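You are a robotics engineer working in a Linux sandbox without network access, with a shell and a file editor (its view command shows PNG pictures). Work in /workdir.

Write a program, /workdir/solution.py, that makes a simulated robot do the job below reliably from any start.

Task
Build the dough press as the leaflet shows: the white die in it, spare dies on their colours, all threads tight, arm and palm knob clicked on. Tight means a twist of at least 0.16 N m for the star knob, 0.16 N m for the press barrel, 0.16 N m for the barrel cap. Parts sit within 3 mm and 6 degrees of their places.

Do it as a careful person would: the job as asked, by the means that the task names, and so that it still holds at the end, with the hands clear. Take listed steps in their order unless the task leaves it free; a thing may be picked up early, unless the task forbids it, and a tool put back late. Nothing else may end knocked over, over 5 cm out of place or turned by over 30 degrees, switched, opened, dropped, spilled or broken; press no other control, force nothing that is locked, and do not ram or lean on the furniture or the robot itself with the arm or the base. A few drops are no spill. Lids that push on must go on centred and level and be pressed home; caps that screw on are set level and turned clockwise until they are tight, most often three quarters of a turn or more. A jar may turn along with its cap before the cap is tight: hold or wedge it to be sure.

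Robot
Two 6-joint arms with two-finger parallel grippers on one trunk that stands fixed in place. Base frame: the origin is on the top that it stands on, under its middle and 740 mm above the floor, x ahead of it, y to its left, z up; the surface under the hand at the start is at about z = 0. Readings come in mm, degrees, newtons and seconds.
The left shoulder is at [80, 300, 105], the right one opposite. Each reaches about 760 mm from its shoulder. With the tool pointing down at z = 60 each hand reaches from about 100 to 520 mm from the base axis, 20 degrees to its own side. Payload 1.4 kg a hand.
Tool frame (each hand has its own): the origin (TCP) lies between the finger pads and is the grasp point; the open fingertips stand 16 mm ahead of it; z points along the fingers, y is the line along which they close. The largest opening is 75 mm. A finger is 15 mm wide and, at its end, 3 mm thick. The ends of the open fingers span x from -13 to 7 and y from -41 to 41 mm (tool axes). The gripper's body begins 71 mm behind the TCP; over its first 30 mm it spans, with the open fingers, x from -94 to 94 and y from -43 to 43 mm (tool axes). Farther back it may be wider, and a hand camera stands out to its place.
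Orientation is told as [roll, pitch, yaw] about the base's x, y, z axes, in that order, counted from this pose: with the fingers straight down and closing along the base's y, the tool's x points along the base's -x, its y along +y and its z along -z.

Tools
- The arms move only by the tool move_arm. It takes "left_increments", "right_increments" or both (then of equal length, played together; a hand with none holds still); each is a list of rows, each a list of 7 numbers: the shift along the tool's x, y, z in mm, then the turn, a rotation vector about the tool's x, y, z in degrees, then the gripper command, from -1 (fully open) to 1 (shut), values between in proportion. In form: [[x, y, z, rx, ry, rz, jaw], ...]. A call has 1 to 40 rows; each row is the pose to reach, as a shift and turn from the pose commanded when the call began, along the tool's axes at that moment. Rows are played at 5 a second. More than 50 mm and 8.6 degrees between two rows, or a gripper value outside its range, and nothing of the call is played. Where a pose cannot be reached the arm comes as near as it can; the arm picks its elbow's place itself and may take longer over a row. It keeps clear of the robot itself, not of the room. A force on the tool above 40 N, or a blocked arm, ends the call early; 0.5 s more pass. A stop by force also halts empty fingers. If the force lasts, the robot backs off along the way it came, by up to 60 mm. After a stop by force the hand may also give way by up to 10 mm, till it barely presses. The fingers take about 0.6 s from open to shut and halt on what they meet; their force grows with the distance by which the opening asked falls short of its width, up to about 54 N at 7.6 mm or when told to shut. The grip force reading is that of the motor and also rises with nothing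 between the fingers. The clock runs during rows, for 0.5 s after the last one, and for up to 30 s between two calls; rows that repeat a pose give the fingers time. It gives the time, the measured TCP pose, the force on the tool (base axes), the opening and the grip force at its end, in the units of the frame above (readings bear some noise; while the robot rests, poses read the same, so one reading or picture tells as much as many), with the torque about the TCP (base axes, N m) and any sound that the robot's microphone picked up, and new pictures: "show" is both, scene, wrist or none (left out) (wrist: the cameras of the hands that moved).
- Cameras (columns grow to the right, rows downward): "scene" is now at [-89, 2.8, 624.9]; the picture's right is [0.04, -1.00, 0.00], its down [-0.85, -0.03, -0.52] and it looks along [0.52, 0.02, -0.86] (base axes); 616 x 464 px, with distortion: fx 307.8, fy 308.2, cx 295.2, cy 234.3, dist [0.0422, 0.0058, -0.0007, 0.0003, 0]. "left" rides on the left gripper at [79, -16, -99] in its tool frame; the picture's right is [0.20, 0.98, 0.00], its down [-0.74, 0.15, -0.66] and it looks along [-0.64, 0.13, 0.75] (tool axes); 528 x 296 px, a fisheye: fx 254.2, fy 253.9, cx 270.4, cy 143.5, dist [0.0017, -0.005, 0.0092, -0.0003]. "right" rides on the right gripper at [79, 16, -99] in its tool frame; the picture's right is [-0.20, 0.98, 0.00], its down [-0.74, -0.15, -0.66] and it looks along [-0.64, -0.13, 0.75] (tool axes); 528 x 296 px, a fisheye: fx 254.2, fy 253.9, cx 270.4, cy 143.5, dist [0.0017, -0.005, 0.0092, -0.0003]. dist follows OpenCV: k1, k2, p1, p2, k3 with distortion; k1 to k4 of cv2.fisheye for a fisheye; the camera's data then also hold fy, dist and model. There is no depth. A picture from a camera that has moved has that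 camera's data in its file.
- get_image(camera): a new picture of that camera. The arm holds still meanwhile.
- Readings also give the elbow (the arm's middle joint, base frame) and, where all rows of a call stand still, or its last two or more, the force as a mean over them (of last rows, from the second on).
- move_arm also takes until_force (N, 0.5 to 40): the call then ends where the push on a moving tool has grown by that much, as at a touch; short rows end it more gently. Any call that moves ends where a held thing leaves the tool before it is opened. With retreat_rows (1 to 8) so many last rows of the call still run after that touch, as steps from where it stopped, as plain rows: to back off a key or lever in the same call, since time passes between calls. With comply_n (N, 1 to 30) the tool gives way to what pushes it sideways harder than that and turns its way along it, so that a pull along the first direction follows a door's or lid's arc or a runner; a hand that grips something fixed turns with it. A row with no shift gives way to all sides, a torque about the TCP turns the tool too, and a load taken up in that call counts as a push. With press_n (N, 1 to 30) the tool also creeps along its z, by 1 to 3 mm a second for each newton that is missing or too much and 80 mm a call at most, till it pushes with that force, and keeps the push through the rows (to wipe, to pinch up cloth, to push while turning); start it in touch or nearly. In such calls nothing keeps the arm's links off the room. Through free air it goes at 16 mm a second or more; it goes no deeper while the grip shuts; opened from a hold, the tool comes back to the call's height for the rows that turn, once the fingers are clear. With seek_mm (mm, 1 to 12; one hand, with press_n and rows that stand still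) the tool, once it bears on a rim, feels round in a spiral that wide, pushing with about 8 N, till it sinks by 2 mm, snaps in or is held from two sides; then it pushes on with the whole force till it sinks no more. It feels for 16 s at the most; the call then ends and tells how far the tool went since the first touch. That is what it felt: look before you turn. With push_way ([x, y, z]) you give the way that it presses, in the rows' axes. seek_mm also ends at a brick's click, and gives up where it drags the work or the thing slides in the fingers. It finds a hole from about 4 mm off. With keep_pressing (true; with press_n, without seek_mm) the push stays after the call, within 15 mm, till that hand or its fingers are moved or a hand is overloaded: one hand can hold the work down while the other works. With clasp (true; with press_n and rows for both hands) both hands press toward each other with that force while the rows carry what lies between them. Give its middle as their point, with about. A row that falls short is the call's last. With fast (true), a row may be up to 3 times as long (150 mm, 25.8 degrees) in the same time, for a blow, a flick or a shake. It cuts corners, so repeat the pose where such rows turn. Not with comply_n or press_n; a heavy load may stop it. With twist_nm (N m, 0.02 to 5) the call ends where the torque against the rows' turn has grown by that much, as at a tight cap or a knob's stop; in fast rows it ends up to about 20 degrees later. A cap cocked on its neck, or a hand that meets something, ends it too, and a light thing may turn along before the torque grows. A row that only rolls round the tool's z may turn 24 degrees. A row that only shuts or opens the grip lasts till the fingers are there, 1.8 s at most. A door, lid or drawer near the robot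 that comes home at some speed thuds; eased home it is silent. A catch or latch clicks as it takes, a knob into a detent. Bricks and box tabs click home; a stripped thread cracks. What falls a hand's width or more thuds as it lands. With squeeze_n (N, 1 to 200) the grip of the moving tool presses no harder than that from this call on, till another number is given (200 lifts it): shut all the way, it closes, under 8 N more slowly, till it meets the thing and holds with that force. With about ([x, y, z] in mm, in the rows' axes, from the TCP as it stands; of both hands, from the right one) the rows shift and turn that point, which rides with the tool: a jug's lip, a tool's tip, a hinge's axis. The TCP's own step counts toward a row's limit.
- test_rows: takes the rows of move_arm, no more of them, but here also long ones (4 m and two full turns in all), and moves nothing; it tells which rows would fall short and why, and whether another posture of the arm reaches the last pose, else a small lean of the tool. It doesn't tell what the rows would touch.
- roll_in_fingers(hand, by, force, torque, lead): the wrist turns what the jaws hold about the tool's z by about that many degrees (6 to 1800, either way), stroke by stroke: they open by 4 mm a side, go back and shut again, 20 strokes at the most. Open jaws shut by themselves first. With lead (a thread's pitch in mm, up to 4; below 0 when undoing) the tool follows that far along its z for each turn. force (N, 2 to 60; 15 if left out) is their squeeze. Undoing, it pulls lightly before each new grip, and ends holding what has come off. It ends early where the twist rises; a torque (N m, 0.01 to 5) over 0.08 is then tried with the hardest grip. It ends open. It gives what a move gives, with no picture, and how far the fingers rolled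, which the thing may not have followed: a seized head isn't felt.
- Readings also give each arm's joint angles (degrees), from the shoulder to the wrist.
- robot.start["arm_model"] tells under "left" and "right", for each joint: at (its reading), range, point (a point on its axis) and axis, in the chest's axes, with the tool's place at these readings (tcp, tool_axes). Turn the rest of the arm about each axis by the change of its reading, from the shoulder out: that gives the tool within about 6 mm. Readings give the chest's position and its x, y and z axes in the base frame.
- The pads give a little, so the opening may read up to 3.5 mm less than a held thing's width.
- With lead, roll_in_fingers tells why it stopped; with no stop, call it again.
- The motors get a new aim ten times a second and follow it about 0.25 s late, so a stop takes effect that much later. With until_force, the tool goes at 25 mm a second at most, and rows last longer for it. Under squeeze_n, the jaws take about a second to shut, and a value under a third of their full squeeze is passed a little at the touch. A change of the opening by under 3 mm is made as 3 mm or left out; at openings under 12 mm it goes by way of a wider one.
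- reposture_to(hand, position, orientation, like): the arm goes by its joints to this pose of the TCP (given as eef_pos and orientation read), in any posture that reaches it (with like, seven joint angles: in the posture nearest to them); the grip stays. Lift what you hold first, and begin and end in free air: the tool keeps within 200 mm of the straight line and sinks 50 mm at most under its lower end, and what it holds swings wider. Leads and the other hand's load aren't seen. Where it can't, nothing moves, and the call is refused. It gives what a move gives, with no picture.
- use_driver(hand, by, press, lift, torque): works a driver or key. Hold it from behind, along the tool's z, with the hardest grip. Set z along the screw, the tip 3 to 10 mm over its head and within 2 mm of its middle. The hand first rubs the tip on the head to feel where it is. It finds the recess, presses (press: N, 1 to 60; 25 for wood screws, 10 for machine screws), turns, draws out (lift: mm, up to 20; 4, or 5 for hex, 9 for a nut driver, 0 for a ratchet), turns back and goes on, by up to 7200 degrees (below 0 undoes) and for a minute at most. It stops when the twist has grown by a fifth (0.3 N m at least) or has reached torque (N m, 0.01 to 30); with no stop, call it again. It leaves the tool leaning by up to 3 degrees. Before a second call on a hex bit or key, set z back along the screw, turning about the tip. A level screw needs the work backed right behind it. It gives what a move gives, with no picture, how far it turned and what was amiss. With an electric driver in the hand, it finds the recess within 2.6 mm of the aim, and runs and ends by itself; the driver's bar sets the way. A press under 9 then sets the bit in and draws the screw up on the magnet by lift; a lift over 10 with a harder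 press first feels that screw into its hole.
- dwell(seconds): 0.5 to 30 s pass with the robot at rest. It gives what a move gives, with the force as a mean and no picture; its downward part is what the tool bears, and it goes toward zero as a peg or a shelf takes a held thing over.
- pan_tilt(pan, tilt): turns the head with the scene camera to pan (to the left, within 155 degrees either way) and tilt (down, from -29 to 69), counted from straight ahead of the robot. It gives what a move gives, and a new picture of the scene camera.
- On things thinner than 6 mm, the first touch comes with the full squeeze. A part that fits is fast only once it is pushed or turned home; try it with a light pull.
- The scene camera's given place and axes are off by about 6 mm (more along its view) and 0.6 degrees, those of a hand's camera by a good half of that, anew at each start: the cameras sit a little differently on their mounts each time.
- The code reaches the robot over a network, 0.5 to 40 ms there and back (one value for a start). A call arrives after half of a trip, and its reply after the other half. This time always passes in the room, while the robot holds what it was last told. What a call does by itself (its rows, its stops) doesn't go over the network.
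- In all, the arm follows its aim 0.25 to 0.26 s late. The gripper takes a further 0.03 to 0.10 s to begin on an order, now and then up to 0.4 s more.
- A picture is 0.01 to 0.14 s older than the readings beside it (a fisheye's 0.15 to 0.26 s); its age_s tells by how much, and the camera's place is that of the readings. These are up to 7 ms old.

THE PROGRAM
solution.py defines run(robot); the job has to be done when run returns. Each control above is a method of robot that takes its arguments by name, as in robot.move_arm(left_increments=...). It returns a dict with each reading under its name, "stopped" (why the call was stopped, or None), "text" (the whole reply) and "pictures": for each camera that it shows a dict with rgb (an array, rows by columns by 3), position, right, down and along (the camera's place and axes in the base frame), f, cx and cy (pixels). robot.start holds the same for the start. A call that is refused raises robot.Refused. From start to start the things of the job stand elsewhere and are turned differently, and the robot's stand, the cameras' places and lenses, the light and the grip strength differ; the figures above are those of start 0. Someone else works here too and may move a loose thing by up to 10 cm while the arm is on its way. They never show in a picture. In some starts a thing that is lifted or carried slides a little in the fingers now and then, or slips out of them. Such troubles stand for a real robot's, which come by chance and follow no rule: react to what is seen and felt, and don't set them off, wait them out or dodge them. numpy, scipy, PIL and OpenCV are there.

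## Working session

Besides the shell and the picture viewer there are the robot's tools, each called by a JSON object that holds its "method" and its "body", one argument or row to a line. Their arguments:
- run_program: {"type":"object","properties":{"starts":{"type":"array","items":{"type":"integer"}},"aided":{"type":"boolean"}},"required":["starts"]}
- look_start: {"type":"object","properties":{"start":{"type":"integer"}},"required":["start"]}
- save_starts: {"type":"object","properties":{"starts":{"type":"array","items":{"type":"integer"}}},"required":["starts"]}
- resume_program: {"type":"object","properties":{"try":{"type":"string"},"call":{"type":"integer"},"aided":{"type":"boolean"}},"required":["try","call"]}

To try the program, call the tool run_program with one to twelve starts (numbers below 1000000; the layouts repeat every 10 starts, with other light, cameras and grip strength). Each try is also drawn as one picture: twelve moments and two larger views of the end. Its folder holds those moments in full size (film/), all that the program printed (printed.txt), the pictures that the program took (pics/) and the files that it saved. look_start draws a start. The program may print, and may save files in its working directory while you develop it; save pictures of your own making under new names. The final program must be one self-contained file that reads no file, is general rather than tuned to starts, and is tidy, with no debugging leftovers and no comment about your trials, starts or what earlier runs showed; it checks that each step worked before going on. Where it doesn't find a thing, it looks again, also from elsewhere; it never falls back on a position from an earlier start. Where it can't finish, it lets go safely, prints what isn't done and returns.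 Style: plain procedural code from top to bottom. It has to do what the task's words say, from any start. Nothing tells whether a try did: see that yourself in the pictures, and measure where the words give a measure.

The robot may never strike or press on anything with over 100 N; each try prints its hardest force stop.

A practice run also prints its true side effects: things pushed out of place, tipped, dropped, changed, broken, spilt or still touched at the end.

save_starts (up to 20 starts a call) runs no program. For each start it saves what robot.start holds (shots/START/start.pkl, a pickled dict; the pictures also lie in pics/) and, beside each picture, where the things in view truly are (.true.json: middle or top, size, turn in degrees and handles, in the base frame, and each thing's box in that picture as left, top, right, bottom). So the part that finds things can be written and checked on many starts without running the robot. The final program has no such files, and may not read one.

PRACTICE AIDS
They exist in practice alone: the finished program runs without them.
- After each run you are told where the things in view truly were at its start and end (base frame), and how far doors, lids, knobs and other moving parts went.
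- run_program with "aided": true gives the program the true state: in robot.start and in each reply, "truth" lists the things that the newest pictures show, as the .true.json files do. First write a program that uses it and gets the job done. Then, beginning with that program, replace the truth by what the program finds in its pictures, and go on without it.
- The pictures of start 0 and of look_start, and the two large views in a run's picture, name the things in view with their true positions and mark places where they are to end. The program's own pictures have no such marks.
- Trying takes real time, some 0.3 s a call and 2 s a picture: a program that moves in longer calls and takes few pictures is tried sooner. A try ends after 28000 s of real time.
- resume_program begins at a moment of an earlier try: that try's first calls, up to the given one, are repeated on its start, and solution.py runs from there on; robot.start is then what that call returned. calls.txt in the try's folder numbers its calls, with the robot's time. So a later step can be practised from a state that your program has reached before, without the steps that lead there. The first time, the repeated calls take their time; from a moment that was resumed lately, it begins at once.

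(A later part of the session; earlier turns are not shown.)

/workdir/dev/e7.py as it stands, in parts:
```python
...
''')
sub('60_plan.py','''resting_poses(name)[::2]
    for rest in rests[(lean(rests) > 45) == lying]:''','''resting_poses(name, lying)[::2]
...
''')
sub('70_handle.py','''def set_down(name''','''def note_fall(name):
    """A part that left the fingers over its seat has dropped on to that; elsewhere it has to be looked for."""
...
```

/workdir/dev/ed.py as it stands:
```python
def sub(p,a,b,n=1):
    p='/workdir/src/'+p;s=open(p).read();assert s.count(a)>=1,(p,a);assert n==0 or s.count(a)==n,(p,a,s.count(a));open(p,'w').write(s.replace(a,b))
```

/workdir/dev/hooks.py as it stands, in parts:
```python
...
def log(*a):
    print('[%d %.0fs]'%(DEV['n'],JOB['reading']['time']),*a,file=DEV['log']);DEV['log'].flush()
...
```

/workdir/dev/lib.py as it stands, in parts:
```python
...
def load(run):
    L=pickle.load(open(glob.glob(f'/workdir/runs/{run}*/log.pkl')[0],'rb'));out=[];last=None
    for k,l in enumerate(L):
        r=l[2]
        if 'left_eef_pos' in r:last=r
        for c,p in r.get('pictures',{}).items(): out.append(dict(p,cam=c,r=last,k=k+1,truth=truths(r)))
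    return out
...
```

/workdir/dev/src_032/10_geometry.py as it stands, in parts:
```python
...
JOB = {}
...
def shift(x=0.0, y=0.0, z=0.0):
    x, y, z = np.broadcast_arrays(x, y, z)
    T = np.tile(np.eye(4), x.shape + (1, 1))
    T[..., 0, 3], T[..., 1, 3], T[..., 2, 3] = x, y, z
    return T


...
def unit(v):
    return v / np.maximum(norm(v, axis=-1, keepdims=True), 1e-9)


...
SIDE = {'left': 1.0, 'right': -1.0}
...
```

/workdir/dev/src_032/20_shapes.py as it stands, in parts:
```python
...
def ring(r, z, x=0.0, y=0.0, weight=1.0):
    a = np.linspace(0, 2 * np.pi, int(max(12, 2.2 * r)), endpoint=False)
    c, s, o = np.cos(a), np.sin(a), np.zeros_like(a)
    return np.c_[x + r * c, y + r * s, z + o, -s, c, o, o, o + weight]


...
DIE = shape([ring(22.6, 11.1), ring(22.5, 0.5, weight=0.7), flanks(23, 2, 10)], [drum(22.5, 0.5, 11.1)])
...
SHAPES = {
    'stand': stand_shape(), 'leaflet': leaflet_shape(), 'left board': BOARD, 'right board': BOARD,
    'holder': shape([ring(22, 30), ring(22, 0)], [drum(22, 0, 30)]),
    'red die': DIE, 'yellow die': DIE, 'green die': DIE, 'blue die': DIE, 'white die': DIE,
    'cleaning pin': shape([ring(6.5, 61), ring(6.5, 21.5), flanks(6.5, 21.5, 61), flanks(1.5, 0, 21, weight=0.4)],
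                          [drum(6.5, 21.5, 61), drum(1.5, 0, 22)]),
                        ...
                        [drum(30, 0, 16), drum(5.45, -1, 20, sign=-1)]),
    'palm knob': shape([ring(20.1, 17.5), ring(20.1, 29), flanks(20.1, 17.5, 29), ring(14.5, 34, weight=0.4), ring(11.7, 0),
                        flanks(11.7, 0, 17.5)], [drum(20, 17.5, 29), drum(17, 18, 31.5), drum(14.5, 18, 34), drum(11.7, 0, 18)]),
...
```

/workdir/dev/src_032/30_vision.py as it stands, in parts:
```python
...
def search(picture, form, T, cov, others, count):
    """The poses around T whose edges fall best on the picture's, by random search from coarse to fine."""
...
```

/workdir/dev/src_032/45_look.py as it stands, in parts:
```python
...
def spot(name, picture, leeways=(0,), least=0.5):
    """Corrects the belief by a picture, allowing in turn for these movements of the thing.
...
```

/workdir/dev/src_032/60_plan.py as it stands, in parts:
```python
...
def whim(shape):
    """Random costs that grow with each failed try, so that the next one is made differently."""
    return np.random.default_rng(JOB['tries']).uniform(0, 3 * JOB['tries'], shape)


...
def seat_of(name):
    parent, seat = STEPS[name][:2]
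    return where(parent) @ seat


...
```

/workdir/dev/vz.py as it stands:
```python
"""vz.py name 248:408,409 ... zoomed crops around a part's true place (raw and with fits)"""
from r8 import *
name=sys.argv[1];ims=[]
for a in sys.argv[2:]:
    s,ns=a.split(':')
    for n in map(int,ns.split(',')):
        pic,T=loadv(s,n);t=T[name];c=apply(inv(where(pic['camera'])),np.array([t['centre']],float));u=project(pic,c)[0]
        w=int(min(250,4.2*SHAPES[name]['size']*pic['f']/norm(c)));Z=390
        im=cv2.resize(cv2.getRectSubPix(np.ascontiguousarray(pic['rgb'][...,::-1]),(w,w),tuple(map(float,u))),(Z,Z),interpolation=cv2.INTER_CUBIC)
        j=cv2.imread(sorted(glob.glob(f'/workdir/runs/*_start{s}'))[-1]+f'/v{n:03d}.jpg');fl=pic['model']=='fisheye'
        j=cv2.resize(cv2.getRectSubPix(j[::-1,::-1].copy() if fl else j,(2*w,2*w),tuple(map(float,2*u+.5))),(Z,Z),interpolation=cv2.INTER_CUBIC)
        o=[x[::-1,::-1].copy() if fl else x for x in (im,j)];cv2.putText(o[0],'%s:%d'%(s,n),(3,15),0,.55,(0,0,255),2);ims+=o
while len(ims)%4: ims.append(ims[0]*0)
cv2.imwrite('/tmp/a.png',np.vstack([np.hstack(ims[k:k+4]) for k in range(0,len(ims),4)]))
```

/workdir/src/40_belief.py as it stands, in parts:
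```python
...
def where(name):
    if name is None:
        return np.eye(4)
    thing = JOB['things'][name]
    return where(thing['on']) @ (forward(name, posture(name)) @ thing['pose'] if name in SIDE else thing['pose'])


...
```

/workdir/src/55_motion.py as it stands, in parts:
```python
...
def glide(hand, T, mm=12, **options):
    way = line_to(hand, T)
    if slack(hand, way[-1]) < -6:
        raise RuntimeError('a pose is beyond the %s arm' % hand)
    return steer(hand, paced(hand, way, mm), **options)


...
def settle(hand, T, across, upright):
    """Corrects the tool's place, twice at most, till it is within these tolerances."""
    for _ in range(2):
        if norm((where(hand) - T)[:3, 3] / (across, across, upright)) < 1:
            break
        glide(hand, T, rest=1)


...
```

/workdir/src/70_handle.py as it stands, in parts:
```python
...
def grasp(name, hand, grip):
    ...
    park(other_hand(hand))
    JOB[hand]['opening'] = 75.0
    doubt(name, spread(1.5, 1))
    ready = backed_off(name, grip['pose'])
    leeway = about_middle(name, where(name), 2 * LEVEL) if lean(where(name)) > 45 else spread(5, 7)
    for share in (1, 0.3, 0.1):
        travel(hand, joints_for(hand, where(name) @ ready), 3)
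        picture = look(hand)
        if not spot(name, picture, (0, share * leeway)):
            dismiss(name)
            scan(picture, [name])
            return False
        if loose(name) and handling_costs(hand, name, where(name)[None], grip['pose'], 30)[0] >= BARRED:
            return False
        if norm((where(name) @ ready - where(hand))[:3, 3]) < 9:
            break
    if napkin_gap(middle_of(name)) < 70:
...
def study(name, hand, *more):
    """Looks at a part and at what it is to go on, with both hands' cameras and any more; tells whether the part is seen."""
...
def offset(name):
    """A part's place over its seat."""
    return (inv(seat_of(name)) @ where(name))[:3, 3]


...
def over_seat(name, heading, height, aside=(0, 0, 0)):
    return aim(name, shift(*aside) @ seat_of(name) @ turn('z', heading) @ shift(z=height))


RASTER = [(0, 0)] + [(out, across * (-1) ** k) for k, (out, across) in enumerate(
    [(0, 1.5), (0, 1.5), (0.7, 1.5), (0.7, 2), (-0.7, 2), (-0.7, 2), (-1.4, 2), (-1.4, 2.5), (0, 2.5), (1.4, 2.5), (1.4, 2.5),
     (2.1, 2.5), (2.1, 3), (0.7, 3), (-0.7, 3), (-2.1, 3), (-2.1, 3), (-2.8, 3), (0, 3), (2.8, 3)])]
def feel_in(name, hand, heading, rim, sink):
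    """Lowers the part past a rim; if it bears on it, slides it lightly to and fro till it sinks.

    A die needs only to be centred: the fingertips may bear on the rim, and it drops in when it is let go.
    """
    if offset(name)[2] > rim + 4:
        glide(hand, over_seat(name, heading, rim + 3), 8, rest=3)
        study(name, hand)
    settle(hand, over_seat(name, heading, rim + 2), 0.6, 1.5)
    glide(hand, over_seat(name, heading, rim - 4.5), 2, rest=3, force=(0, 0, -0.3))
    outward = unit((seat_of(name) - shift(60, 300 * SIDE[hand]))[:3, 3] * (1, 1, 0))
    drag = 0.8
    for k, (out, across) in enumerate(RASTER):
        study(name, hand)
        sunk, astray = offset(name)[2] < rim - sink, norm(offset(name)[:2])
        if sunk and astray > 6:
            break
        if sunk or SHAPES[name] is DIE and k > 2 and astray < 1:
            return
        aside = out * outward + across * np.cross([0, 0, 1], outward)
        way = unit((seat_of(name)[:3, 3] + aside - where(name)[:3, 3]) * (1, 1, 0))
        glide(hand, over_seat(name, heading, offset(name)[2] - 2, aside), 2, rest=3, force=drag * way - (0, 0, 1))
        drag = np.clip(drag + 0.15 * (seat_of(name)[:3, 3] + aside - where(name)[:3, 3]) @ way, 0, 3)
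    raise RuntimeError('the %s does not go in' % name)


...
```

```bash
cd /workdir/runs; python3 - <<'E'
import re,glob,collections
import numpy as np
out=collections.defaultdict(list)
for f in sorted(glob.glob('/workdir/runs/0[23]*_start*/log.txt')):
    cur=None
    for l in open(f):
        m=re.search(r'>> feel_in (.+?) (left|right) (\S+) (\S+) (\S+)',l)
        if m: cur=[m[1],m[2],m[4],[],f.split('/')[-2]]
        m=re.search(r'== STUDY (.+?) \[(.*?)\]',l)
        if m and cur: cur[3].append(np.array(m[2].split(),float))
        if cur and ('<< feel_in' in l or 'TROUBLE' in l):
            out[cur[0],cur[2]].append((len(cur[3]),'T' if 'TROUBLE' in l else '',cur[1][0],cur[3],cur[4]));cur=None
for k,v in out.items():
    print(k,' '.join('%d%s'%(x[0],x[1]) for x in v))
for x in out['white die','4.9']:
    print(x[4],x[2],x[0],x[1],'first',x[3][1] if len(x[3])>1 else x[3][0],'last',x[3][-1])
E
cd 034_start316; awk -F'[][ ]' '$2>=483 && $2<=600' log.txt | grep -E "STUDY|>> (grasp|feel|line|take|let|check|with)|<< plan|heard" | cut -c1-170 | head -60
```

```text
('red die', '4') 2 2 2 22T 22T 2 2 2 2 2 7 2 2 2 3 2 2 2 2 2 2 2 3 2 3 2 2 2 2 2 2 2 2
('yellow die', '4') 2 2 2 2 3 2 2 2 2 2 2 2 2 2 2 2 2 2 2 2 2 4 2 2 2 2 2 2 2 8
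('green die', '4') 2 2 2 2 2 2 9 4 2 4 3 2 2 5 4 7 2 4 2 2 2 2 2 2 2 2 2 2
('blue die', '4') 2 2 2 2 2 2 2 2 2 2 2 2 2 2 2 2 2 2 2 2 2 2 5 2 2 2 6
('cleaning pin', '20.5') 5 2T 2T 5 2 2 2 3 6 2 5 2 5 2 3 5 4 7 6 2 2 2 2 2 2 5 5 2 4 2
('drip cup', '4') 2 2 2 2 2 2 2 2 2 2 2 22T 22T 14 2 2 2 2 2 2 2 2 2 2 2 2 2
('press arm', '25') 2 2 2 2 2 2 2 2 2 2 2 3 2 2 2 2 2 2 2 2 2 2 2 2 2
('press arm', '10.3') 2 2 2 2 2 2 2 2 3 2 2 13 2 2 2 2 3 3 2 2 2 2 2 2 2
('star knob', '13') 2 3 2 2 2 2 2 2 6 2 2 2 2 2 2 2 3 2 4 2 6 2 2 3 4
('white die', '4.9') 2 5 2 2 1T 2 3 2 3 2 2 2 2 2 6 2 5 2 2 2 5 2 22T 22T 6 2 11
('barrel', '14.4') 2 2 2 2 2 2 2 2 2 2 2 2 2 2 2 2 2 2 2 2 2
('barrel', '7.3') 1 1 1 1 1 1 1 1 8 1 1 1 2 1 1 4 1 4 1 1 5
('plunger', '70.6') 2 2 2 2 2 2 2 2 2 3 2 2 2 2 2 7 2 2 2
('barrel cap', '45') 2 2 2 2 2 3 2 2 2 14 2 2 2 2 2 2 2 2 2
('barrel cap', '12') 2 3 2 3 2 11 2 3 2 2 2 2 2 5 10 5 2 2 4
('palm knob', '14') 2 2 2 2 3 2 2 2 3 2 3 2 2 4 3 2 2 2 2 3
022_start221 l 2  first [ 0.6 -0.6  1.8] last [ 0.6 -0.6  1.8]
022_start223 l 5  first [0.3 0.2 4.1] last [-0.6  0.4  3.9]
022_start224 l 2  first [-0.8 -0.4  0.6] last [-0.8 -0.4  0.6]
022_start224 l 2  first [-0.2 -1.5  0.6] last [-0.2 -1.5  0.6]
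024_start248 l 1 T first [ 0.9 -3.5 -5.2] last [ 0.9 -3.5 -5.2]
024_start248 l 2  first [ 2.5  0.4 -4.6] last [ 2.5  0.4 -4.6]
024_start249 l 3  first [1.  0.7 4.5] last [-0.6 -0.1  1. ]
027_start255 l 2  first [-1.2 -0.5  1.2] last [-1.2 -0.5  1.2]
027_start256 l 3  first [-2.3 -0.9  4.3] last [-0.   0.3  2.1]
027_start257 l 2  first [ 0.  -0.3  2.9] last [ 0.  -0.3  2.9]
028_start260 l 2  first [-0.1 -0.2  0.2] last [-0.1 -0.2  0.2]
028_start263 l 2  first [-1.1  0.9  2. ] last [-1.1  0.9  2. ]
028_start268 l 2  first [-0.8  0.6  1.1] last [-0.8  0.6  1.1]
030_start275 l 2  first [-1.4 -0.7  0.4] last [-1.4 -0.7  0.4]
030_start276 l 6  first [-0.4 -0.5  4.2] last [0.1 0.9 4.1]
030_start285 l 2  first [-1.4 -0.4  1.2] last [-1.4 -0.4  1.2]
030_start286 l 5  first [1.1 0.3 4.3] last [-0.   0.5  4.4]
032_start301 l 2  first [ 0.1 -0.6  2.5] last [ 0.1 -0.6  2.5]
032_start302 l 2  first [-0.  -0.5  2.9] last [-0.  -0.5  2.9]
032_start304 l 2  first [-0.8  0.   0.5] last [-0.8  0.   0.5]
032_start309 l 5  first [1.7 0.2 5.3] last [-0.3 -1.1  1.4]
034_start315 l 2  first [ 0.1 -0.1  2.2] last [ 0.1 -0.1  2.2]
034_start316 l 22 T first [-0.2 -0.2  4.6] last [0.8 1.3 4.6]
034_start316 l 22 T first [1.  0.5 4.2] last [-6.5  9.8  5. ]
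034_start316 l 6  first [-0.1 -0.7  4.3] last [-0.2  0.8  4.2]
034_start325 l 2  first [-0.8 -0.6  0.7] last [-0.8 -0.6  0.7]
034_start326 l 11  first [-0.3  0.2  3.6] last [-0.9 -0.4  3.7]
[485 814s] >> withdraw left
[488 819s] >> withdraw right
[488 819s] >> withdraw left
[490 824s] >> line_up white die left
[496 834s]   == STUDY white die [ 2.2  1.5 20.6] tilt [-0.5 -0.8] sd [0.25, 0.31, 0.32] white die c=[332.0, 55.0, 137.0] yaw -19.0 tilt 1 (call 496)
[496 834s] >> feel_in white die left 20.0 4.9 1.5
[499 837s]   == STUDY white die [0.4 0.1 6.1] tilt [-0.  -0.1] sd [0.24, 0.28, 0.3] white die c=[331.0, 56.0, 122.0] yaw -19.0 tilt 0 (call 499)
[502 840s]   == STUDY white die [1.  0.5 4.2] tilt [-0.3  0.1] sd [0.23, 0.27, 0.28] white die c=[331.0, 55.0, 121.0] yaw -19.0 tilt 0 (call 502)
[505 843s]   == STUDY white die [1.2 0.5 4.6] tilt [-0.8 -0.5] sd [0.23, 0.27, 0.28] white die c=[331.0, 55.0, 121.0] yaw -19.0 tilt 0 (call 505)
[508 846s]   == STUDY white die [-1.8  0.1  4.6] tilt [0.2 0.2] sd [0.23, 0.27, 0.28] white die c=[331.0, 58.0, 121.0] yaw -19.0 tilt 1 (call 508)
[511 849s]   == STUDY white die [-1.2  0.3  4.5] tilt [0.1 0. ] sd [0.24, 0.27, 0.28] white die c=[331.0, 57.0, 121.0] yaw -19.0 tilt 1 (call 511)
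[514 852s]   == STUDY white die [0.6 1.2 4.3] tilt [-0.4 -0. ] sd [0.23, 0.27, 0.27] white die c=[332.0, 56.0, 121.0] yaw -20.0 tilt 0 (call 514)
[517 855s]   == STUDY white die [0.8 1.2 4.2] tilt [-0.3 -0.1] sd [0.23, 0.27, 0.27] white die c=[332.0, 56.0, 120.0] yaw -19.0 tilt 0 (call 517)
[520 858s]   == STUDY white die [0.3 1.  4.3] tilt [-0.6 -0.6] sd [0.23, 0.27, 0.27] white die c=[332.0, 56.0, 121.0] yaw -19.0 tilt 0 (call 520)
[523 861s]   == STUDY white die [-1.2 -1.5  4.5] tilt [0.1 0.1] sd [0.23, 0.26, 0.27] white die c=[329.0, 58.0, 121.0] yaw -19.0 tilt 1 (call 523)
[526 864s]   == STUDY white die [-1.5 -0.4  4.1] tilt [-0.2  0.1] sd [0.23, 0.27, 0.27] white die c=[330.0, 58.0, 121.0] yaw -19.0 tilt 0 (call 526)
[529 867s]   == STUDY white die [-0.1 -1.   4.1] tilt [-0.3 -0. ] sd [0.23, 0.27, 0.27] white die c=[329.0, 56.0, 121.0] yaw -19.0 tilt 0 (call 529)
[532 870s]   == STUDY white die [-4.7 13.3  5.1] tilt [ 1.2 -2.9] sd [0.24, 0.27, 0.29] white die c=[344.0, 61.0, 121.0] yaw -19.0 tilt 3 (call 532)
[535 874s]   == STUDY white die [ 3.8 -1.   4.8] tilt [-0.6  0.3] sd [0.24, 0.27, 0.28] white die c=[330.0, 53.0, 121.0] yaw -19.0 tilt 1 (call 535)
[538 878s]   == STUDY white die [ 3.1 -0.3  4.6] tilt [-0.6  0.2] sd [0.24, 0.27, 0.28] white die c=[330.0, 54.0, 121.0] yaw -20.0 tilt 1 (call 538)
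[541 880s]   == STUDY white die [ 3.4 -0.3  4.8] tilt [-0.5  0.2] sd [0.24, 0.27, 0.27] white die c=[331.0, 53.0, 121.0] yaw -19.0 tilt 1 (call 541)
[544 884s]   == STUDY white die [3.1 1.3 4.5] tilt [-0.6 -0.4] sd [0.23, 0.26, 0.27] white die c=[332.0, 54.0, 121.0] yaw -20.0 tilt 0 (call 544)
[547 887s]   == STUDY white die [2.9 0.9 4.6] tilt [-0.6 -0.5] sd [0.24, 0.26, 0.27] white die c=[332.0, 54.0, 121.0] yaw -19.0 tilt 0 (call 547)
[550 890s]   == STUDY white die [2.2 1.  4.5] tilt [-0.4 -0.4] sd [0.24, 0.27, 0.27] white die c=[332.0, 54.0, 121.0] yaw -19.0 tilt 0 (call 550)
[553 894s]   == STUDY white die [-1.4 -1.3  4.4] tilt [ 0.2 -0.3] sd [0.23, 0.27, 0.28] white die c=[329.0, 58.0, 121.0] yaw -18.0 tilt 1 (call 553)
[556 896s]   == STUDY white die [-1.7 -0.5  4.4] tilt [-0.3 -0.2] sd [0.23, 0.26, 0.27] white die c=[330.0, 58.0, 121.0] yaw -19.0 tilt 0 (call 556)
[559 900s]   == STUDY white die [-1.1 -1.   4.3] tilt [-0.6 -0.5] sd [0.23, 0.26, 0.27] white die c=[329.0, 58.0, 121.0] yaw -19.0 tilt 0 (call 559)
[562 902s]   == STUDY white die [-6.5  9.8  5. ] tilt [ 1.3 -2. ] sd [0.23, 0.27, 0.29] white die c=[340.0, 63.0, 121.0] yaw -19.0 tilt 2 (call 562)
[563 906s] >> withdraw right
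[566 910s] >> withdraw left
[569 916s] >> withdraw right
[569 916s] >> withdraw left
[571 920s] >> line_up white die left
[577 930s]   == STUDY white die [ 4.   4.8 19.6] tilt [-0.4 -0.7] sd [0.25, 0.32, 0.33] white die c=[335.0, 53.0, 136.0] yaw -9.0 tilt 0 (call 577)
[577 930s] >> feel_in white die left 30.0 4.9 1.5
[580 933s]   == STUDY white die [0.  0.3 4.4] tilt [0.4 0.5] sd [0.23, 0.3, 0.3] white die c=[331.0, 56.0, 121.0] yaw -9.0 tilt 1 (call 580)
[584 937s]   == STUDY white die [-0.1 -0.7  4.3] tilt [-0.3 -0.2] sd [0.23, 0.29, 0.29] white die c=[330.0, 57.0, 120.0] yaw -9.0 tilt 0 (call 584)
[587 940s]   == STUDY white die [1.  1.  4.7] tilt [-0.7 -0.8] sd [0.22, 0.28, 0.28] white die c=[332.0, 55.0, 121.0] yaw -9.0 tilt 0 (call 587)
[590 943s]   == STUDY white die [-0.8  1.4  4.2] tilt [-0.3 -0.4] sd [0.22, 0.27, 0.28] white die c=[332.0, 57.0, 121.0] yaw -9.0 tilt 0 (call 590)
[593 946s]   == STUDY white die [-0.7  0.9  4.2] tilt [0.1 0.1] sd [0.23, 0.27, 0.28] white die c=[332.0, 57.0, 120.0] yaw -8.0 tilt 1 (call 593)
[596 949s]   == STUDY white die [-0.2  0.8  4.2] tilt [0.1 0.2] sd [0.22, 0.27, 0.28] white die c=[332.0, 57.0, 120.0] yaw -9.0 tilt 1 (call 596)
[597 952s] >> let_go white die left press arm .
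[599 955s] >> check_seat white die left
```

```bash
cd /workdir; cat src/55_motion.py; cd dev; python3 vz.py "palm knob" 316:890,906,1041,1011 315:$(grep -E "spot palm knob (left|right) +True" ../runs/034_start315/log.txt | grep err | awk -F'[][ ]' '{print $2}' | uniq | head -2 | paste -sd,)
```

```text
# ---------------------------------------------------------------- moving the arms
# The joints are springs with friction: a command leads its joint by the friction's share, and by that of a wanted force.

LAG = np.array([0.4, 0.8, 0.95, 0.72, 0.72, 0.62])
STIFFNESS = np.radians([80, 80, 80, 10, 10, 10])
WEIGHTS = {'barrel': 2.3, 'barrel cap': 1.3, 'plunger': 0.8, 'press arm': 1.2, 'drip cup': 0.8}


def act(control, **arguments):
    """Calls a control of the robot and takes in its readings and sounds."""
    reply = getattr(JOB['robot'], control)(**arguments)
    JOB['snapped'] |= bool(re.search('heard:.*(snap|click)', reply.get('text', '')))
    if 'left_eef_pos' in reply:
        JOB['reading'] = reply
        for hand in SIDE:
            JOB[hand]['motors'] = inverse(hand, read_pose(hand))
    return reply


def anchor(hand):
    """Where the commanded pose is in doubt, commands the pose that the tool has."""
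    arm, reading = JOB[hand], JOB['reading']
    if arm['adrift']:
        arm['command'] = arm['motors']
        act('reposture_to', hand=hand, position=reading[hand + '_eef_pos'], orientation=reading[hand + '_orientation'])
        arm['adrift'] = False


def play(hand, commands, **options):
    """Plays joint commands as rows; raises if they were cut short or the hand lost its load. A stop halts both arms."""
    arm = JOB[hand]
    for k in range(0, len(commands), 40):
        poses = forward(hand, [arm['command'], *commands[k:k + 40]])
        steps = untwist(inv(poses[:-1]) @ poses[1:])
        fast = bool(norm(steps[:, :3], axis=1).max() > 48 or norm(steps[:, 3:], axis=1).max() > 8)
        rows = np.c_[untwist(inv(poses[0]) @ poses[1:]), np.full(len(steps), 1 - arm['opening'] / 37.5)]
        reply = act('move_arm', **{hand + '_increments': rows.tolist()}, fast=fast, **options)
        arm['command'] = commands[k:k + 40][-1]
        halted = reply['stopped'] or 'out of reach' in reply['text'] and 'a pose was out of reach'
        for each in SIDE if reply['stopped'] else [hand] * bool(halted):
            JOB[each].update(command=JOB[each]['motors'], push=np.zeros(6), adrift=True)
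        load = load_of(hand)
        if load and reply[hand + '_opening'] < arm['held width'] - 5:
            note_fall(load[0])
            raise RuntimeError('the %s slipped out of the fingers' % load[0])
        if halted and 'torque grew' in halted:
            break
        if halted:
            raise RuntimeError('the %s arm stopped: %s' % (hand, halted))
    return reply


def lead_for(hand, q, force):
    """The lead by which the joints bear the load's weight and push the load, or else the fingertips, with a force."""
    load = load_of(hand)
    at = apply(forward(hand, q) @ load[1], SHAPES[load[0]]['middle'][None])[0] if load else forward(hand, q)[:3, 3]
    force = np.add(force, (0, 0, WEIGHTS.get(load[0], 0.2) if load else 0))
    return joint_twists(hand, q)[0].T @ np.r_[force, np.radians(np.cross(at, force))] * 0.0573 / STIFFNESS


def steer(hand, way, rest=2, force=(0, 0, 0), **options):
    """Follows true joint angles, one for each row, with a lead against friction and for a force."""
    anchor(hand)
    arm = JOB[hand]
    bend, before = posture(hand) - arm['motors'], arm['motors']
    lead = arm['sag'] + np.clip(arm['command'] - before - arm['push'] - arm['sag'], -2 * LAG, 2 * LAG)
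    here, heading, commands = before, np.zeros(6), []
    for q in np.array(way) - bend:
        moving = abs(q - here) > 0.05
        heading = np.where(moving, np.sign(q - here), heading)
        lead = np.where(moving & (heading * (lead - arm['sag']) < 0.6 * LAG), arm['sag'] + 0.9 * heading * LAG, lead)
        here = np.where(moving, q, here)
        commands.append(here + lead)
    push = lead_for(hand, way[-1], force)
    commands = commands + np.linspace(arm['push'], push, len(commands) + 1)[1:]
    arm['push'] = push
    reply = play(hand, [*commands] + [commands[-1]] * rest, **options)
    if rest > 1 and not np.any(force):
        surprise = np.clip(arm['command'] - arm['motors'] - push - heading * LAG - arm['sag'], -0.7, 0.7)
        arm['sag'] = np.clip(arm['sag'] + 0.45 * surprise * (heading * (arm['motors'] - before) > 0.5), -1.2, 1.2)
    return reply


def paced(hand, way, mm):
    """Cuts a way into rows of at most so many mm, easing in and out."""
    poses = forward(hand, way)
    steps = untwist(inv(poses[:-1]) @ poses[1:])
    lengths = np.max([norm(steps[:, :3], axis=1), 3 * norm(steps[:, 3:], axis=1), 4 * abs(np.diff(way, axis=0)[:, :5]).max(1)], 0)
    marks = np.r_[0, np.cumsum(lengths + 1e-6)]
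    count = int(marks[-1] / mm + 0.6) + 1 + (marks[-1] > mm)
    ramp = np.arange(1, count + 1)
    pace = np.minimum(1, np.minimum(ramp / 2, ramp[::-1] / 2.5))
    return np.stack([np.interp(np.cumsum(pace) / pace.sum() * marks[-1], marks, joint) for joint in np.transpose(way)], 1)


def travel(hand, goal, rest=2):
    steer(hand, paced(hand, find_way(hand, goal), 46 if load_of(hand) else 56), rest)


def line_to(hand, T):
    """The joint angles along the straight line from the tool to a pose."""
    start = where(hand)
    return joints_for(hand, start @ twist(np.linspace(0, 1, 12)[:, None] * untwist(inv(start) @ T)))


def glide(hand, T, mm=12, **options):
    way = line_to(hand, T)
    if slack(hand, way[-1]) < -6:
        raise RuntimeError('a pose is beyond the %s arm' % hand)
    return steer(hand, paced(hand, way, mm), **options)


def draw_back(hand, T, rest):
    """Moves the tool straight towards a pose, as far as the joints allow."""
    way = line_to(hand, T)
    steer(hand, paced(hand, way[:max(2, np.cumprod(slack(hand, way) > -5).sum())], 12), rest)


def settle(hand, T, across, upright):
    """Corrects the tool's place, twice at most, till it is within these tolerances."""
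    for _ in range(2):
        if norm((where(hand) - T)[:3, 3] / (across, across, upright)) < 1:
            break
        glide(hand, T, rest=1)


def relax(hand):
    """Lets the arm stop pushing."""
    anchor(hand)
    arm = JOB[hand]
    rows = 1 + int(abs(arm['push']).sum() / 7)
    arm['push'] = lead_for(hand, posture(hand), 0)
    play(hand, np.linspace(arm['command'], arm['motors'] + arm['sag'] + arm['push'], rows + 1)[1:])


def set_jaws(hand, opening, squeeze=200):
    anchor(hand)
    JOB[hand]['opening'] = float(opening)
    return play(hand, [JOB[hand]['command']], squeeze_n=squeeze)[hand + '_opening']


def park(hand):
    if abs(posture(hand) - PARKED).max() > 8:
        travel(hand, PARKED, 0)
        JOB[hand]['adrift'] = True
```

View /tmp/a.png

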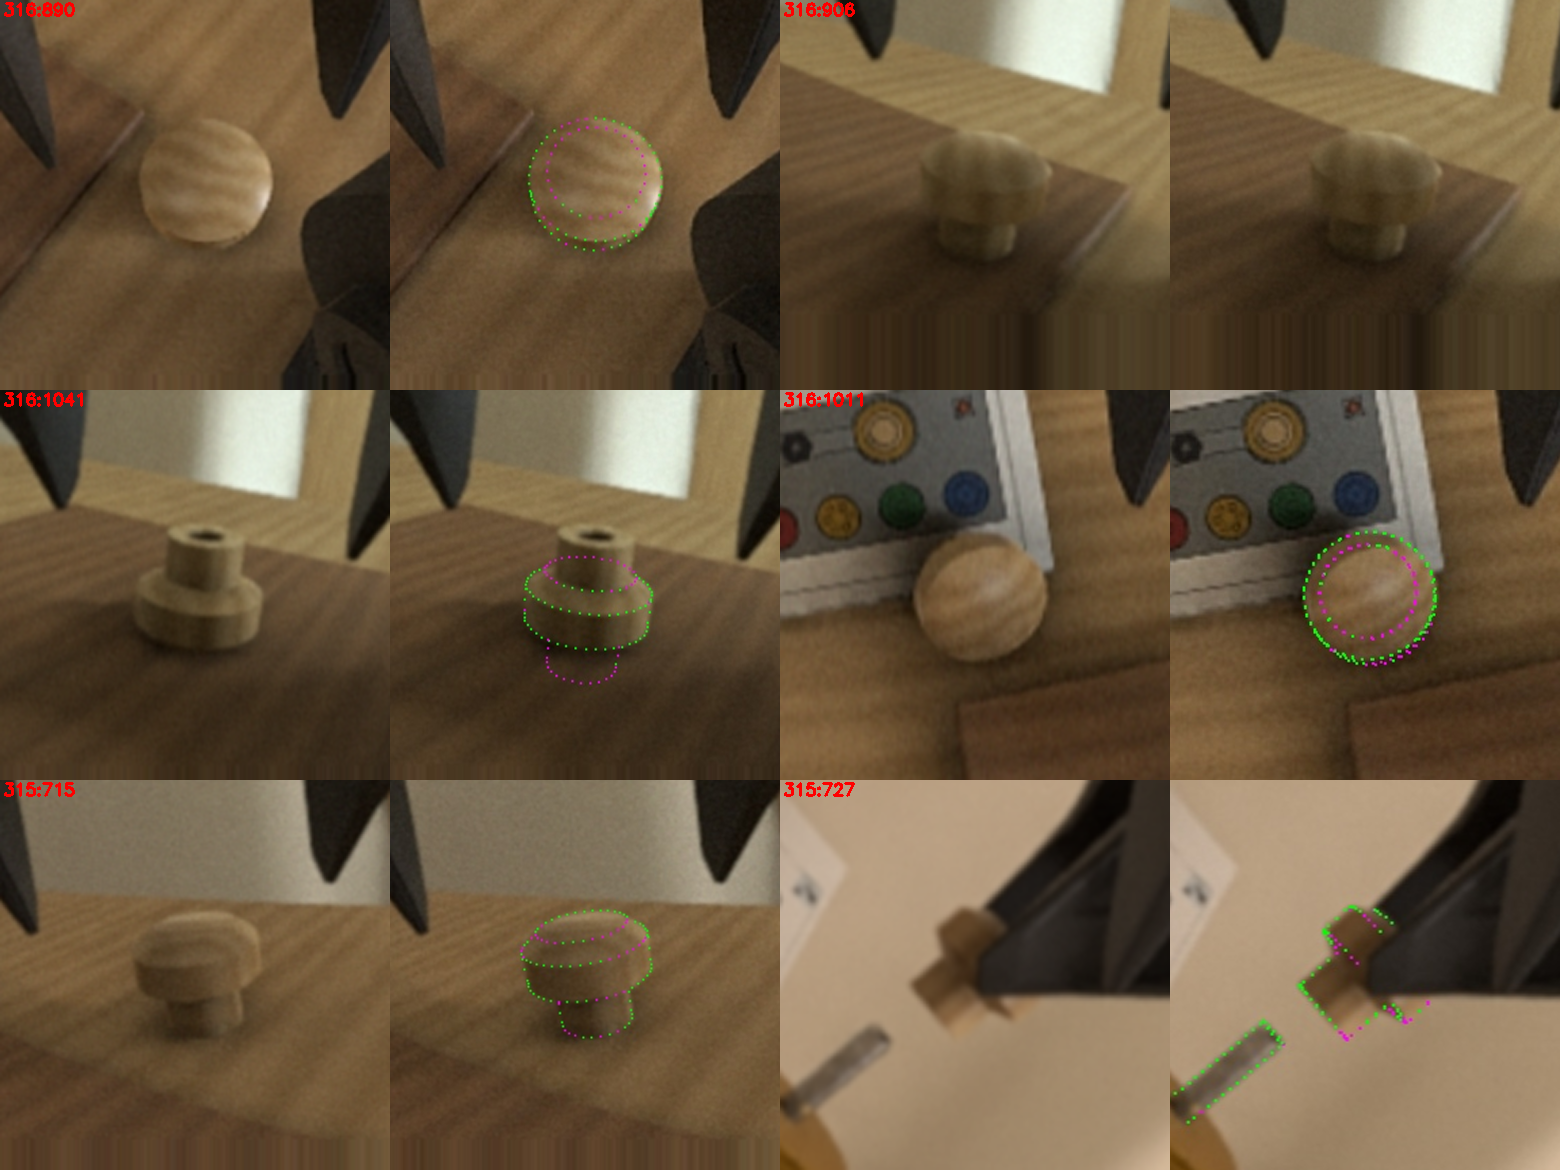

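```bash
cd /workdir/dev; cat > /tmp/e.py <<'E'
from ed import sub
sub('20_shapes.py',"ring(14.5, 34, weight=0.4)","ring(14.5, 34, weight=0.25)")
sub('70_handle.py',"if not spot(name, picture, (0, share * leeway)):","if not spot(name, picture, (0, share * leeway), 0.4 if name == 'palm knob' else 0.5):")
sub('60_plan.py','''    """Random costs that grow with each failed try, so that the next one is made differently."""
    return np.random.default_rng(JOB['tries']).uniform(0, 3 * JOB['tries'], shape)''','''    """Random costs that grow with each failed try or sighting, so that the next one is made differently."""
    failures = JOB['tries'] + min(2, sum(map(len, JOB['not at'].values())))
    return np.random.default_rng(failures).uniform(0, 3 * failures, shape)''')
sub('70_handle.py','''    settle(hand, over_seat(name, heading, rim + 2), 0.6, 1.5)
    glide(hand, over_seat(name, heading, rim - 4.5), 2, rest=3, force=(0, 0, -0.3))
    outward = unit((seat_of(name) - shift(60, 300 * SIDE[hand]))[:3, 3] * (1, 1, 0))
    drag = 0.8
    for k, (out, across) in enumerate(RASTER):
        study(name, hand)
        sunk, astray = offset(name)[2] < rim - sink, norm(offset(name)[:2])
        if sunk and astray > 6:
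            break
        if sunk or SHAPES[name] is DIE and k > 2 and astray < 1:
            return
        aside = out * outward + across * np.cross([0, 0, 1], outward)
        way = unit((seat_of(name)[:3, 3] + aside - where(name)[:3, 3]) * (1, 1, 0))
        glide(hand, over_seat(name, heading, offset(name)[2] - 2, aside), 2, rest=3, force=drag * way - (0, 0, 1))
        drag = np.clip(drag + 0.15 * (seat_of(name)[:3, 3] + aside - where(name)[:3, 3]) @ way, 0, 3)
    raise RuntimeError('the %s does not go in' % name)''','''    outward, die = unit((seat_of(name) - shift(60, 300 * SIDE[hand]))[:3, 3] * (1, 1, 0)), SHAPES[name] is DIE
    for k, (out, across) in enumerate(RASTER[:1] + RASTER):
        if k == 0 or die and k % 4 == 0:
            settle(hand, over_seat(name, heading, rim + 2), 0.6, 1.5)
            glide(hand, over_seat(name, heading, rim - 4.5), 2, rest=3, force=(0, 0, -0.3))
            drag = 0.8
        else:
            aside = out * outward + across * np.cross([0, 0, 1], outward)
            way = unit((seat_of(name)[:3, 3] + aside - where(name)[:3, 3]) * (1, 1, 0))
            glide(hand, over_seat(name, heading, offset(name)[2] - 2, aside), 2, rest=3, force=drag * way - (0, 0, 1))
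            drag = np.clip(drag + 0.15 * (seat_of(name)[:3, 3] + aside - where(name)[:3, 3]) @ way, 0, 3)
        study(name, hand)
        sunk, astray = offset(name)[2] < rim - sink, norm(offset(name)[:2])
        if sunk and astray > 6:
            break
        if sunk or die and k > 2 and astray < 1:
            return
    raise RuntimeError('the %s does not go in' % name)''')
E
PYTHONPATH=. python3 /tmp/e.py; grep -n "not at" ../src/*.py | cut -c1-170
cd ../runs/034_start326; grep -E "spot stand scene|>> fit_part|TROUBLE" log.txt | cut -c1-150 | head -70
```

```text
../src/40_belief.py:152:    JOB.update({'cov': np.zeros((0, 0)), 'things': {}, 'wood': {}, 'last': {}, 'not at': {}, 'fallen': set(), 'tries': 0, 'done': [],
../src/47_find.py:202:    JOB['not at'].setdefault(name, []).append(mark(where(name), name))
../src/47_find.py:244:                         * 0.7 ** sum(norm(mark(guess, name) - other) < 20 for other in JOB['not at'].get(name, [])))
../src/60_plan.py:70:    failures = JOB['tries'] + min(2, sum(map(len, JOB['not at'].values())))
../src/65_seek.py:124:    if lost(name) and not fallen(name) and (name in JOB['last'] or name in JOB['not at'] or JOB['tries']):
../src/65_seek.py:136:    if lost(name) and JOB['not at'].pop(name, None) and JOB['tries'] % 2:
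../src/70_handle.py:48:    JOB['not at'].pop(name, None)
../src/70_handle.py:157:        doubtful = fallen(name) or name in JOB['not at'] or lean(where(name)) > 5 or napkin_gap(middle_of(name)) < 70
[5 11s] spot stand scene True m 0.83 n 863 s 3.0 d [-0.3 -0.8 -1.4  0.   0.1  0. ] err [ 0.4 -2.2 -0.1] tilt 0/0
[6 34s] spot stand scene True m 0.85 n 865 s 2.2 d [ 0.8 -0.3 -1.2  0.  -0.1  0. ] err [-0.9 -0.4 -0.1] tilt 0/0
[7 38s] spot stand scene True m 0.82 n 865 s 0.6 d [-0.   0.1 -0.2  0.   0.  -0. ] err [-0.8 -0.4 -0.1] tilt 0/0
[10 44s] spot stand scene True m 0.83 n 865 s 0.4 d [-0.   0.1 -0.1 -0.   0.  -0. ] err [-0.7 -0.4 -0.1] tilt 0/0
[13 49s] spot stand scene True m 0.86 n 508 s 0.4 d [ 0.   0.1 -0.1 -0.  -0.  -0. ] err [-0.2 -0.2 -0. ] tilt 0/0
[18 59s] spot stand scene True m 0.82 n 825 s 0.3 d [ 0.   0.  -0.1  0.  -0.   0. ] err [-0.1 -0.4  0. ] tilt 0/0
[21 62s] spot stand scene True m 0.83 n 631 s 0.2 d [-0.   0.  -0.1 -0.  -0.   0. ] err [ 0.  -0.1  0. ] tilt 0/0
[23 62s] spot stand scene True m 0.83 n 625 s 0.1 d [-0.  0. -0. -0. -0.  0.] err [-0.1 -0.1  0.2] tilt 0/0
[23 62s] >> fit_part red die
[49 98s] spot stand scene True m 0.85 n 525 s 0.2 d [ 0.  0. -0. -0.  0.  0.] err [-0.2  0.3  0.2] tilt 0/0
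[49 98s] >> fit_part yellow die
[100 160s] spot stand scene True m 0.84 n 335 s 0.4 d [ 0.  0. -0. -0.  0.  0.] err [-0.1  0.2  0.3] tilt 0/0
[100 160s] >> fit_part green die
[130 206s] spot stand scene True m 0.85 n 406 s 0.1 d [ 0. -0. -0.  0. -0. -0.] err [-0.2  0.2  0.2] tilt 0/0
[130 206s] >> fit_part blue die
[174 268s] spot stand scene True m 0.87 n 374 s 0.2 d [ 0.  0.  0.  0. -0.  0.] err [-0.   0.3  0.2] tilt 0/0
[174 268s] >> fit_part cleaning pin
[202 310s] spot stand scene True m 0.84 n 468 s 0.1 d [-0.  0. -0.  0. -0.  0.] err [0.1 0.4 0.3] tilt 0/0
[202 310s] >> fit_part drip cup
[231 357s] spot stand scene True m 0.85 n 257 s 0.1 d [ 0.  0. -0. -0.  0.  0.] err [-0.1  0.3  0.3] tilt 0/0
[231 357s] >> fit_part press arm
[270 413s] spot stand scene True m 0.85 n 228 s 0.1 d [ 0. -0.  0.  0. -0. -0.] err [0.  0.3 0.2] tilt 0/0
[270 413s] >> fit_part star knob
[385 644s] spot stand scene True m 0.87 n 326 s 0.1 d [ 0.1 -0.   0.   0.  -0.   0. ] err [0.1 0.6 0.2] tilt 0/0
[385 644s] >> fit_part white die
[388 654s] spot stand scene True m 0.87 n 383 s 0.2 d [ 0.1 -0.1 -0.  -0.   0.   0. ] err [0.2 0.6 0.2] tilt 0/0
[389 659s] spot stand scene True m 0.88 n 383 s 0.2 d [-0.  -0.  -0.1 -0.   0.  -0. ] err [0.2 0.6 0.2] tilt 0/0
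[390 662s] spot stand scene True m 0.88 n 383 s 0.2 d [-0.  0. -0. -0.  0.  0.] err [0.2 0.6 0.2] tilt 0/0
[409 704s] spot stand scene True m 0.87 n 383 s 0.2 d [-0.  0. -0.  0.  0.  0.] err [0.2 0.5 0.2] tilt 0/0
[410 708s] spot stand scene True m 0.90 n 383 s 0.2 d [-0.  -0.  -0.1 -0.  -0.  -0. ] err [0.3 0.5 0.2] tilt 0/0
[411 712s] spot stand scene True m 0.88 n 381 s 0.2 d [-0.  0. -0. -0.  0.  0.] err [0.3 0.6 0.2] tilt 0/0
[422 742s] spot stand scene True m 0.88 n 384 s 0.1 d [ 0.  0. -0. -0.  0.  0.] err [0.3 0.5 0.2] tilt 0/0
[423 746s] spot stand scene True m 0.89 n 385 s 0.2 d [ 0.  0.  0. -0. -0.  0.] err [0.3 0.5 0.2] tilt 0/0
[484 820s] spot stand scene True m 0.83 n 370 s 0.1 d [ 0. -0.  0. -0.  0. -0.] err [0.3 0.7 0.3] tilt 0/0
[484 820s] >> fit_part barrel
[619 1145s] spot stand scene True m 0.90 n 285 s 0.9 d [-0.4  0.  -0.  -0.   0.   0.1] err [0.2 0.3 0.4] tilt 0/0
[619 1145s] >> fit_part plunger
[648 1189s] spot stand scene True m 0.86 n 380 s 0.2 d [-0.1 -0.   0.  -0.   0.   0. ] err [0.4 0.5 0.5] tilt 0/0
[648 1189s] >> fit_part barrel cap
[765 1383s] spot stand scene True m 0.84 n 377 s 0.8 d [-0.2 -0.2  0.  -0.   0.   0.1] err [0.8 0.1 0.4] tilt 0/0
[765 1383s] >> fit_part palm knob
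[818 1461s] spot stand scene True m 0.85 n 382 s 0.9 d [ 0.2 -0.3 -0.  -0.   0.   0.4] err [0.8 0.8 0.4] tilt 0/0
```

```bash
cd /workdir/dev; cat > /tmp/e.py <<'E'
from ed import sub
sub('70_handle.py',"enumerate(RASTER[:1] + RASTER)","enumerate(RASTER)")
sub('70_handle.py',"RASTER = [(0, 0)] + [","RASTER = [(0, 0), (0, 0)] + [")
E
PYTHONPATH=. python3 /tmp/e.py
python3 - <<'E'
import pickle,glob
last=None
for f in sorted(glob.glob('/workdir/runs/034_start326/v*.pkl')):
    J,r,p,T=pickle.load(open(f,'rb'));t=T.get('stand')
    if t and (last is None or abs(t['yaw']-last['yaw'])>0.9 or max(abs(a-b) for a,b in zip(t['centre'],last['centre']))>1.5): print(f[-8:],t['centre'],t['yaw']);last=t
E
python3 build.py f1.py; (OMP_NUM_THREADS=1 timeout 500 python3 sim.py 3 2>&1 | tail -12) & (OMP_NUM_THREADS=1 timeout 500 python3 sim.py 6 2>&1 | tail -12); wait
```

```text
v005.pkl [295.0, 87.0, 60.0] -90.0
v615.pkl [288.0, 86.0, 60.0] -94.0
2195 lines
the press arm clicked on
the star knob is tight: 0.60 N m at the wrist
the barrel is tight: 0.60 N m at the wrist
the barrel cap is tight: 0.60 N m at the wrist
the palm knob clicked on
the dough press is built
[617] real 86 s, sim 854 s, cpu 85 s
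{}
the press arm clicked on
the star knob is tight: 0.60 N m at the wrist
the barrel is tight: 0.60 N m at the wrist
the barrel cap is tight: 0.60 N m at the wrist
the palm knob clicked on
the dough press is built
[602] real 87 s, sim 847 s, cpu 86 s
{}
```

```bash
cd /workdir/runs/034_start326; awk -F'[][ ]' '$2>=520 && $2<=619' log.txt | grep -E "swing|STUDY|spot stand|tight" | cut -c1-170 | tail -50; cat printed.txt | tail
```

```text
[522 880s] spot stand right None  d [0. 0. 0. 0. 0. 0.] 
[522 880s] spot stand left  True m 0.61 n 96 s 1.2 d [-0.  -0.1 -0.   0.   0.  -0. ] err [0.5 0.7 0.3] tilt 0/0
[522 880s]   == STUDY barrel [-0.3  0.8  7.9] tilt [ 0.1 -0.3] sd [0.3, 0.26, 0.2] barrel c=[333.0, 58.0, 158.0] yaw -88.0 tilt 1 (call 522)
[525 883s] spot stand right None  d [ 0.  0.  0.  0. -0.  0.] 
[525 883s] spot stand left  True m 0.57 n 95 s 1.7 d [-0.3  0.2  0.1  0.   0.1  0. ] err [-0.5  0.7  0.3] tilt 0/0
[525 883s]   == STUDY barrel [0.6 0.3 5.8] tilt [0.  0.1] sd [0.31, 0.31, 0.19] barrel c=[332.0, 58.0, 156.0] yaw -89.0 tilt 0 (call 525)
[529 887s] spot stand right None  d [-0.  0. -0. -0. -0. -0.] 
[529 887s] spot stand left  True m 0.59 n 101 s 0.6 d [-0.1  0.1  0.1  0.   0.   0. ] err [-0.5  0.7  0.3] tilt 0/0
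[529 887s]   == STUDY barrel [0.2 0.1 5.8] tilt [0.1 0. ] sd [0.3, 0.3, 0.2] barrel c=[332.0, 58.0, 156.0] yaw -90.0 tilt 0 (call 529)
[532 899s]       swing -90 short 0.0 [ 0.4 -0.8  4.7] h 5.3 tq [-0.16, 0.13, 0.09] grip 21.9 
[538 918s]       swing -130 short 0.1 [ 1.4 -1.1  3.6] h 4.6 tq [0.02, 0.11, 0.11] grip 20.6 
[544 936s]       swing -130 short -0.1 [ 2.  -1.1  2.8] h 3.9 tq [-0.14, 0.09, 0.06] grip 21.1 
[550 956s]       swing -130 short 0.3 [ 2.1 -1.1  3.5] h 3.2 tq [-0.27, 0.23, 0.08] grip 21.1 
[556 974s]       swing -130 short 0.2 [ 1.8 -0.9  2.1] h 2.4 tq [-0.21, 0.21, 0.08] grip 20.6 
[562 993s]       swing -130 short 0.2 [ 1.4 -1.1  1. ] h 1.7 tq [-0.12, 0.19, 0.06] grip 18.3 
[568 1011s]       swing -130 short 0.3 [ 0.5 -1.   0.1] h 1.0 tq [-0.09, 0.11, 0.08] grip 18.8 
[574 1031s]       swing -130 short 0.4 [ 2.1 -1.6 -1.2] h 0.3 tq [-0.32, 0.2, 0.06] grip 20.2 
[580 1050s]       swing -130 short 0.6 [ 1.3 -1.2 -0.7] h 0.0 tq [-0.27, 0.16, 0.05] grip 20.0 
[586 1070s]       swing -130 short 0.2 [ 1.8 -1.4 -1.6] h 0.0 tq [-0.23, 0.17, 0.09] grip 20.2 
[592 1088s]       swing -130 short 0.3 [ 0.9 -1.1 -1.9] h 0.0 tq [-0.06, 0.14, 0.1] grip 20.7 
[600 1113s]       swing -130 short 0.3 [ 0.9 -0.9 -3.4] h 0.0 tq [0.02, 0.14, 0.21] grip 21.7 
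[606 1131s]       swing -130 short -1.4 [12.2 -9.6  1.3] h 0.0 tq [-0.13, 0.17, 0.36] grip 19.5 
[608 1133s]       swing -2 short -0.9 [ 6.4 -9.9  0.7] h 0.0 tq [0.34, 0.08, 0.76] grip 52.3 
[616 1145s] spot stand right None  d [-0.  0.  0.  0.  0. -0.] 
[616 1145s] spot stand left  True m 0.66 n 129 s 5.8 d [ 3.6 -5.3 -0.2 -0.2  0.  -4.5] err [-1.7 -0.4  0.3] tilt 0/0
[616 1145s]   == STUDY barrel [ 0.3  0.5 -0.3] tilt [0.5 0.2] sd [0.32, 0.42, 0.28] barrel c=[322.0, 54.0, 150.0] yaw -93.0 tilt 0 (call 616)
[618 1145s] spot stand right None  d [-0. -0. -0.  0. -0.  0.] 
[618 1145s] spot stand left  True m 0.73 n 129 s 1.5 d [-0.3 -0.   0.1 -0.   0.1  0. ] err [ 0.1 -0.3  0.4] tilt 0/0
[618 1145s]   == STUDY barrel [ 0.2  0.5 -0.5] tilt [0.7 0.3] sd [0.29, 0.37, 0.21] barrel c=[322.0, 54.0, 150.0] yaw -93.0 tilt 0 (call 618)
[619 1145s] spot stand scene True m 0.90 n 285 s 0.9 d [-0.4  0.  -0.  -0.   0.   0.1] err [0.2 0.3 0.4] tilt 0/0
the press arm clicked on
the star knob is tight: 0.70 N m at the wrist
the barrel is tight: 0.76 N m at the wrist
the barrel cap is tight: 0.90 N m at the wrist
the palm knob clicked on
the dough press is built
[820] real 3059 s, sim 1468 s, cpu 239 s
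```

```bash
cd /workdir; cat dev/f1.py; cat dev/build.py; ls runs/other | tr '\n' ' '; echo; for d in runs/other/0{0,1}* runs/03[2-4]*; do [ -d $d/pics ] && echo $d $(ls -l --time-style=+%H:%M $d | awk 'NR>1{print $6}' | sort | sed -n '1p;$p' | tr '\n' ' '); done | tail -50
```

```text
DEV['most']=5
run=guarded(run)
"""build.py final | build.py exp.py [snapshot.pkl]"""
import glob,sys,base64,zlib,pickle
s=''.join(open(f).read() for f in sorted(glob.glob('/workdir/src/*.py'))).rstrip()+'\n'
if sys.argv[1]!='final':
    s+=open('/workdir/dev/hooks.py').read()
    if len(sys.argv)>2:
        b=base64.b64encode(zlib.compress(open(sys.argv[2],'rb').read())).decode()
        s+=f"import base64,zlib\ndef restore(robot):\n    JOB.update(pickle.loads(zlib.decompress(base64.b64decode('{b}'))),robot=robot,reading=robot.start);DEV['n']={int(sys.argv[2][-7:-4])}\n"
    s+=open(sys.argv[1]).read()
open('/workdir/solution.py','w').write(s);compile(s,'solution.py','exec');print(len(s.split('\n')),'lines')
025_start247 025_start248 025_start249 026_start247 026_start249 029_start0 
runs/032_start301 00:00 20:28
runs/032_start302 00:00 20:28
runs/032_start304 00:00 20:27
runs/032_start309 00:00 20:32
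runs/033_start310 00:00 21:11
runs/033_start313 00:00 21:16
runs/033_start317 00:00 21:15
runs/033_start318 00:00 21:14
runs/034_start315 00:00 22:06
runs/034_start316 00:00 22:30
runs/034_start325 00:00 22:07
runs/034_start326 00:00 22:13
```

```bash
cd /workdir/dev; cp -r ../src src_035; printf "DEV['most']=14\nrun=guarded(run)\n" > f2.py; python3 build.py f2.py
```

```text
2195 lines
```

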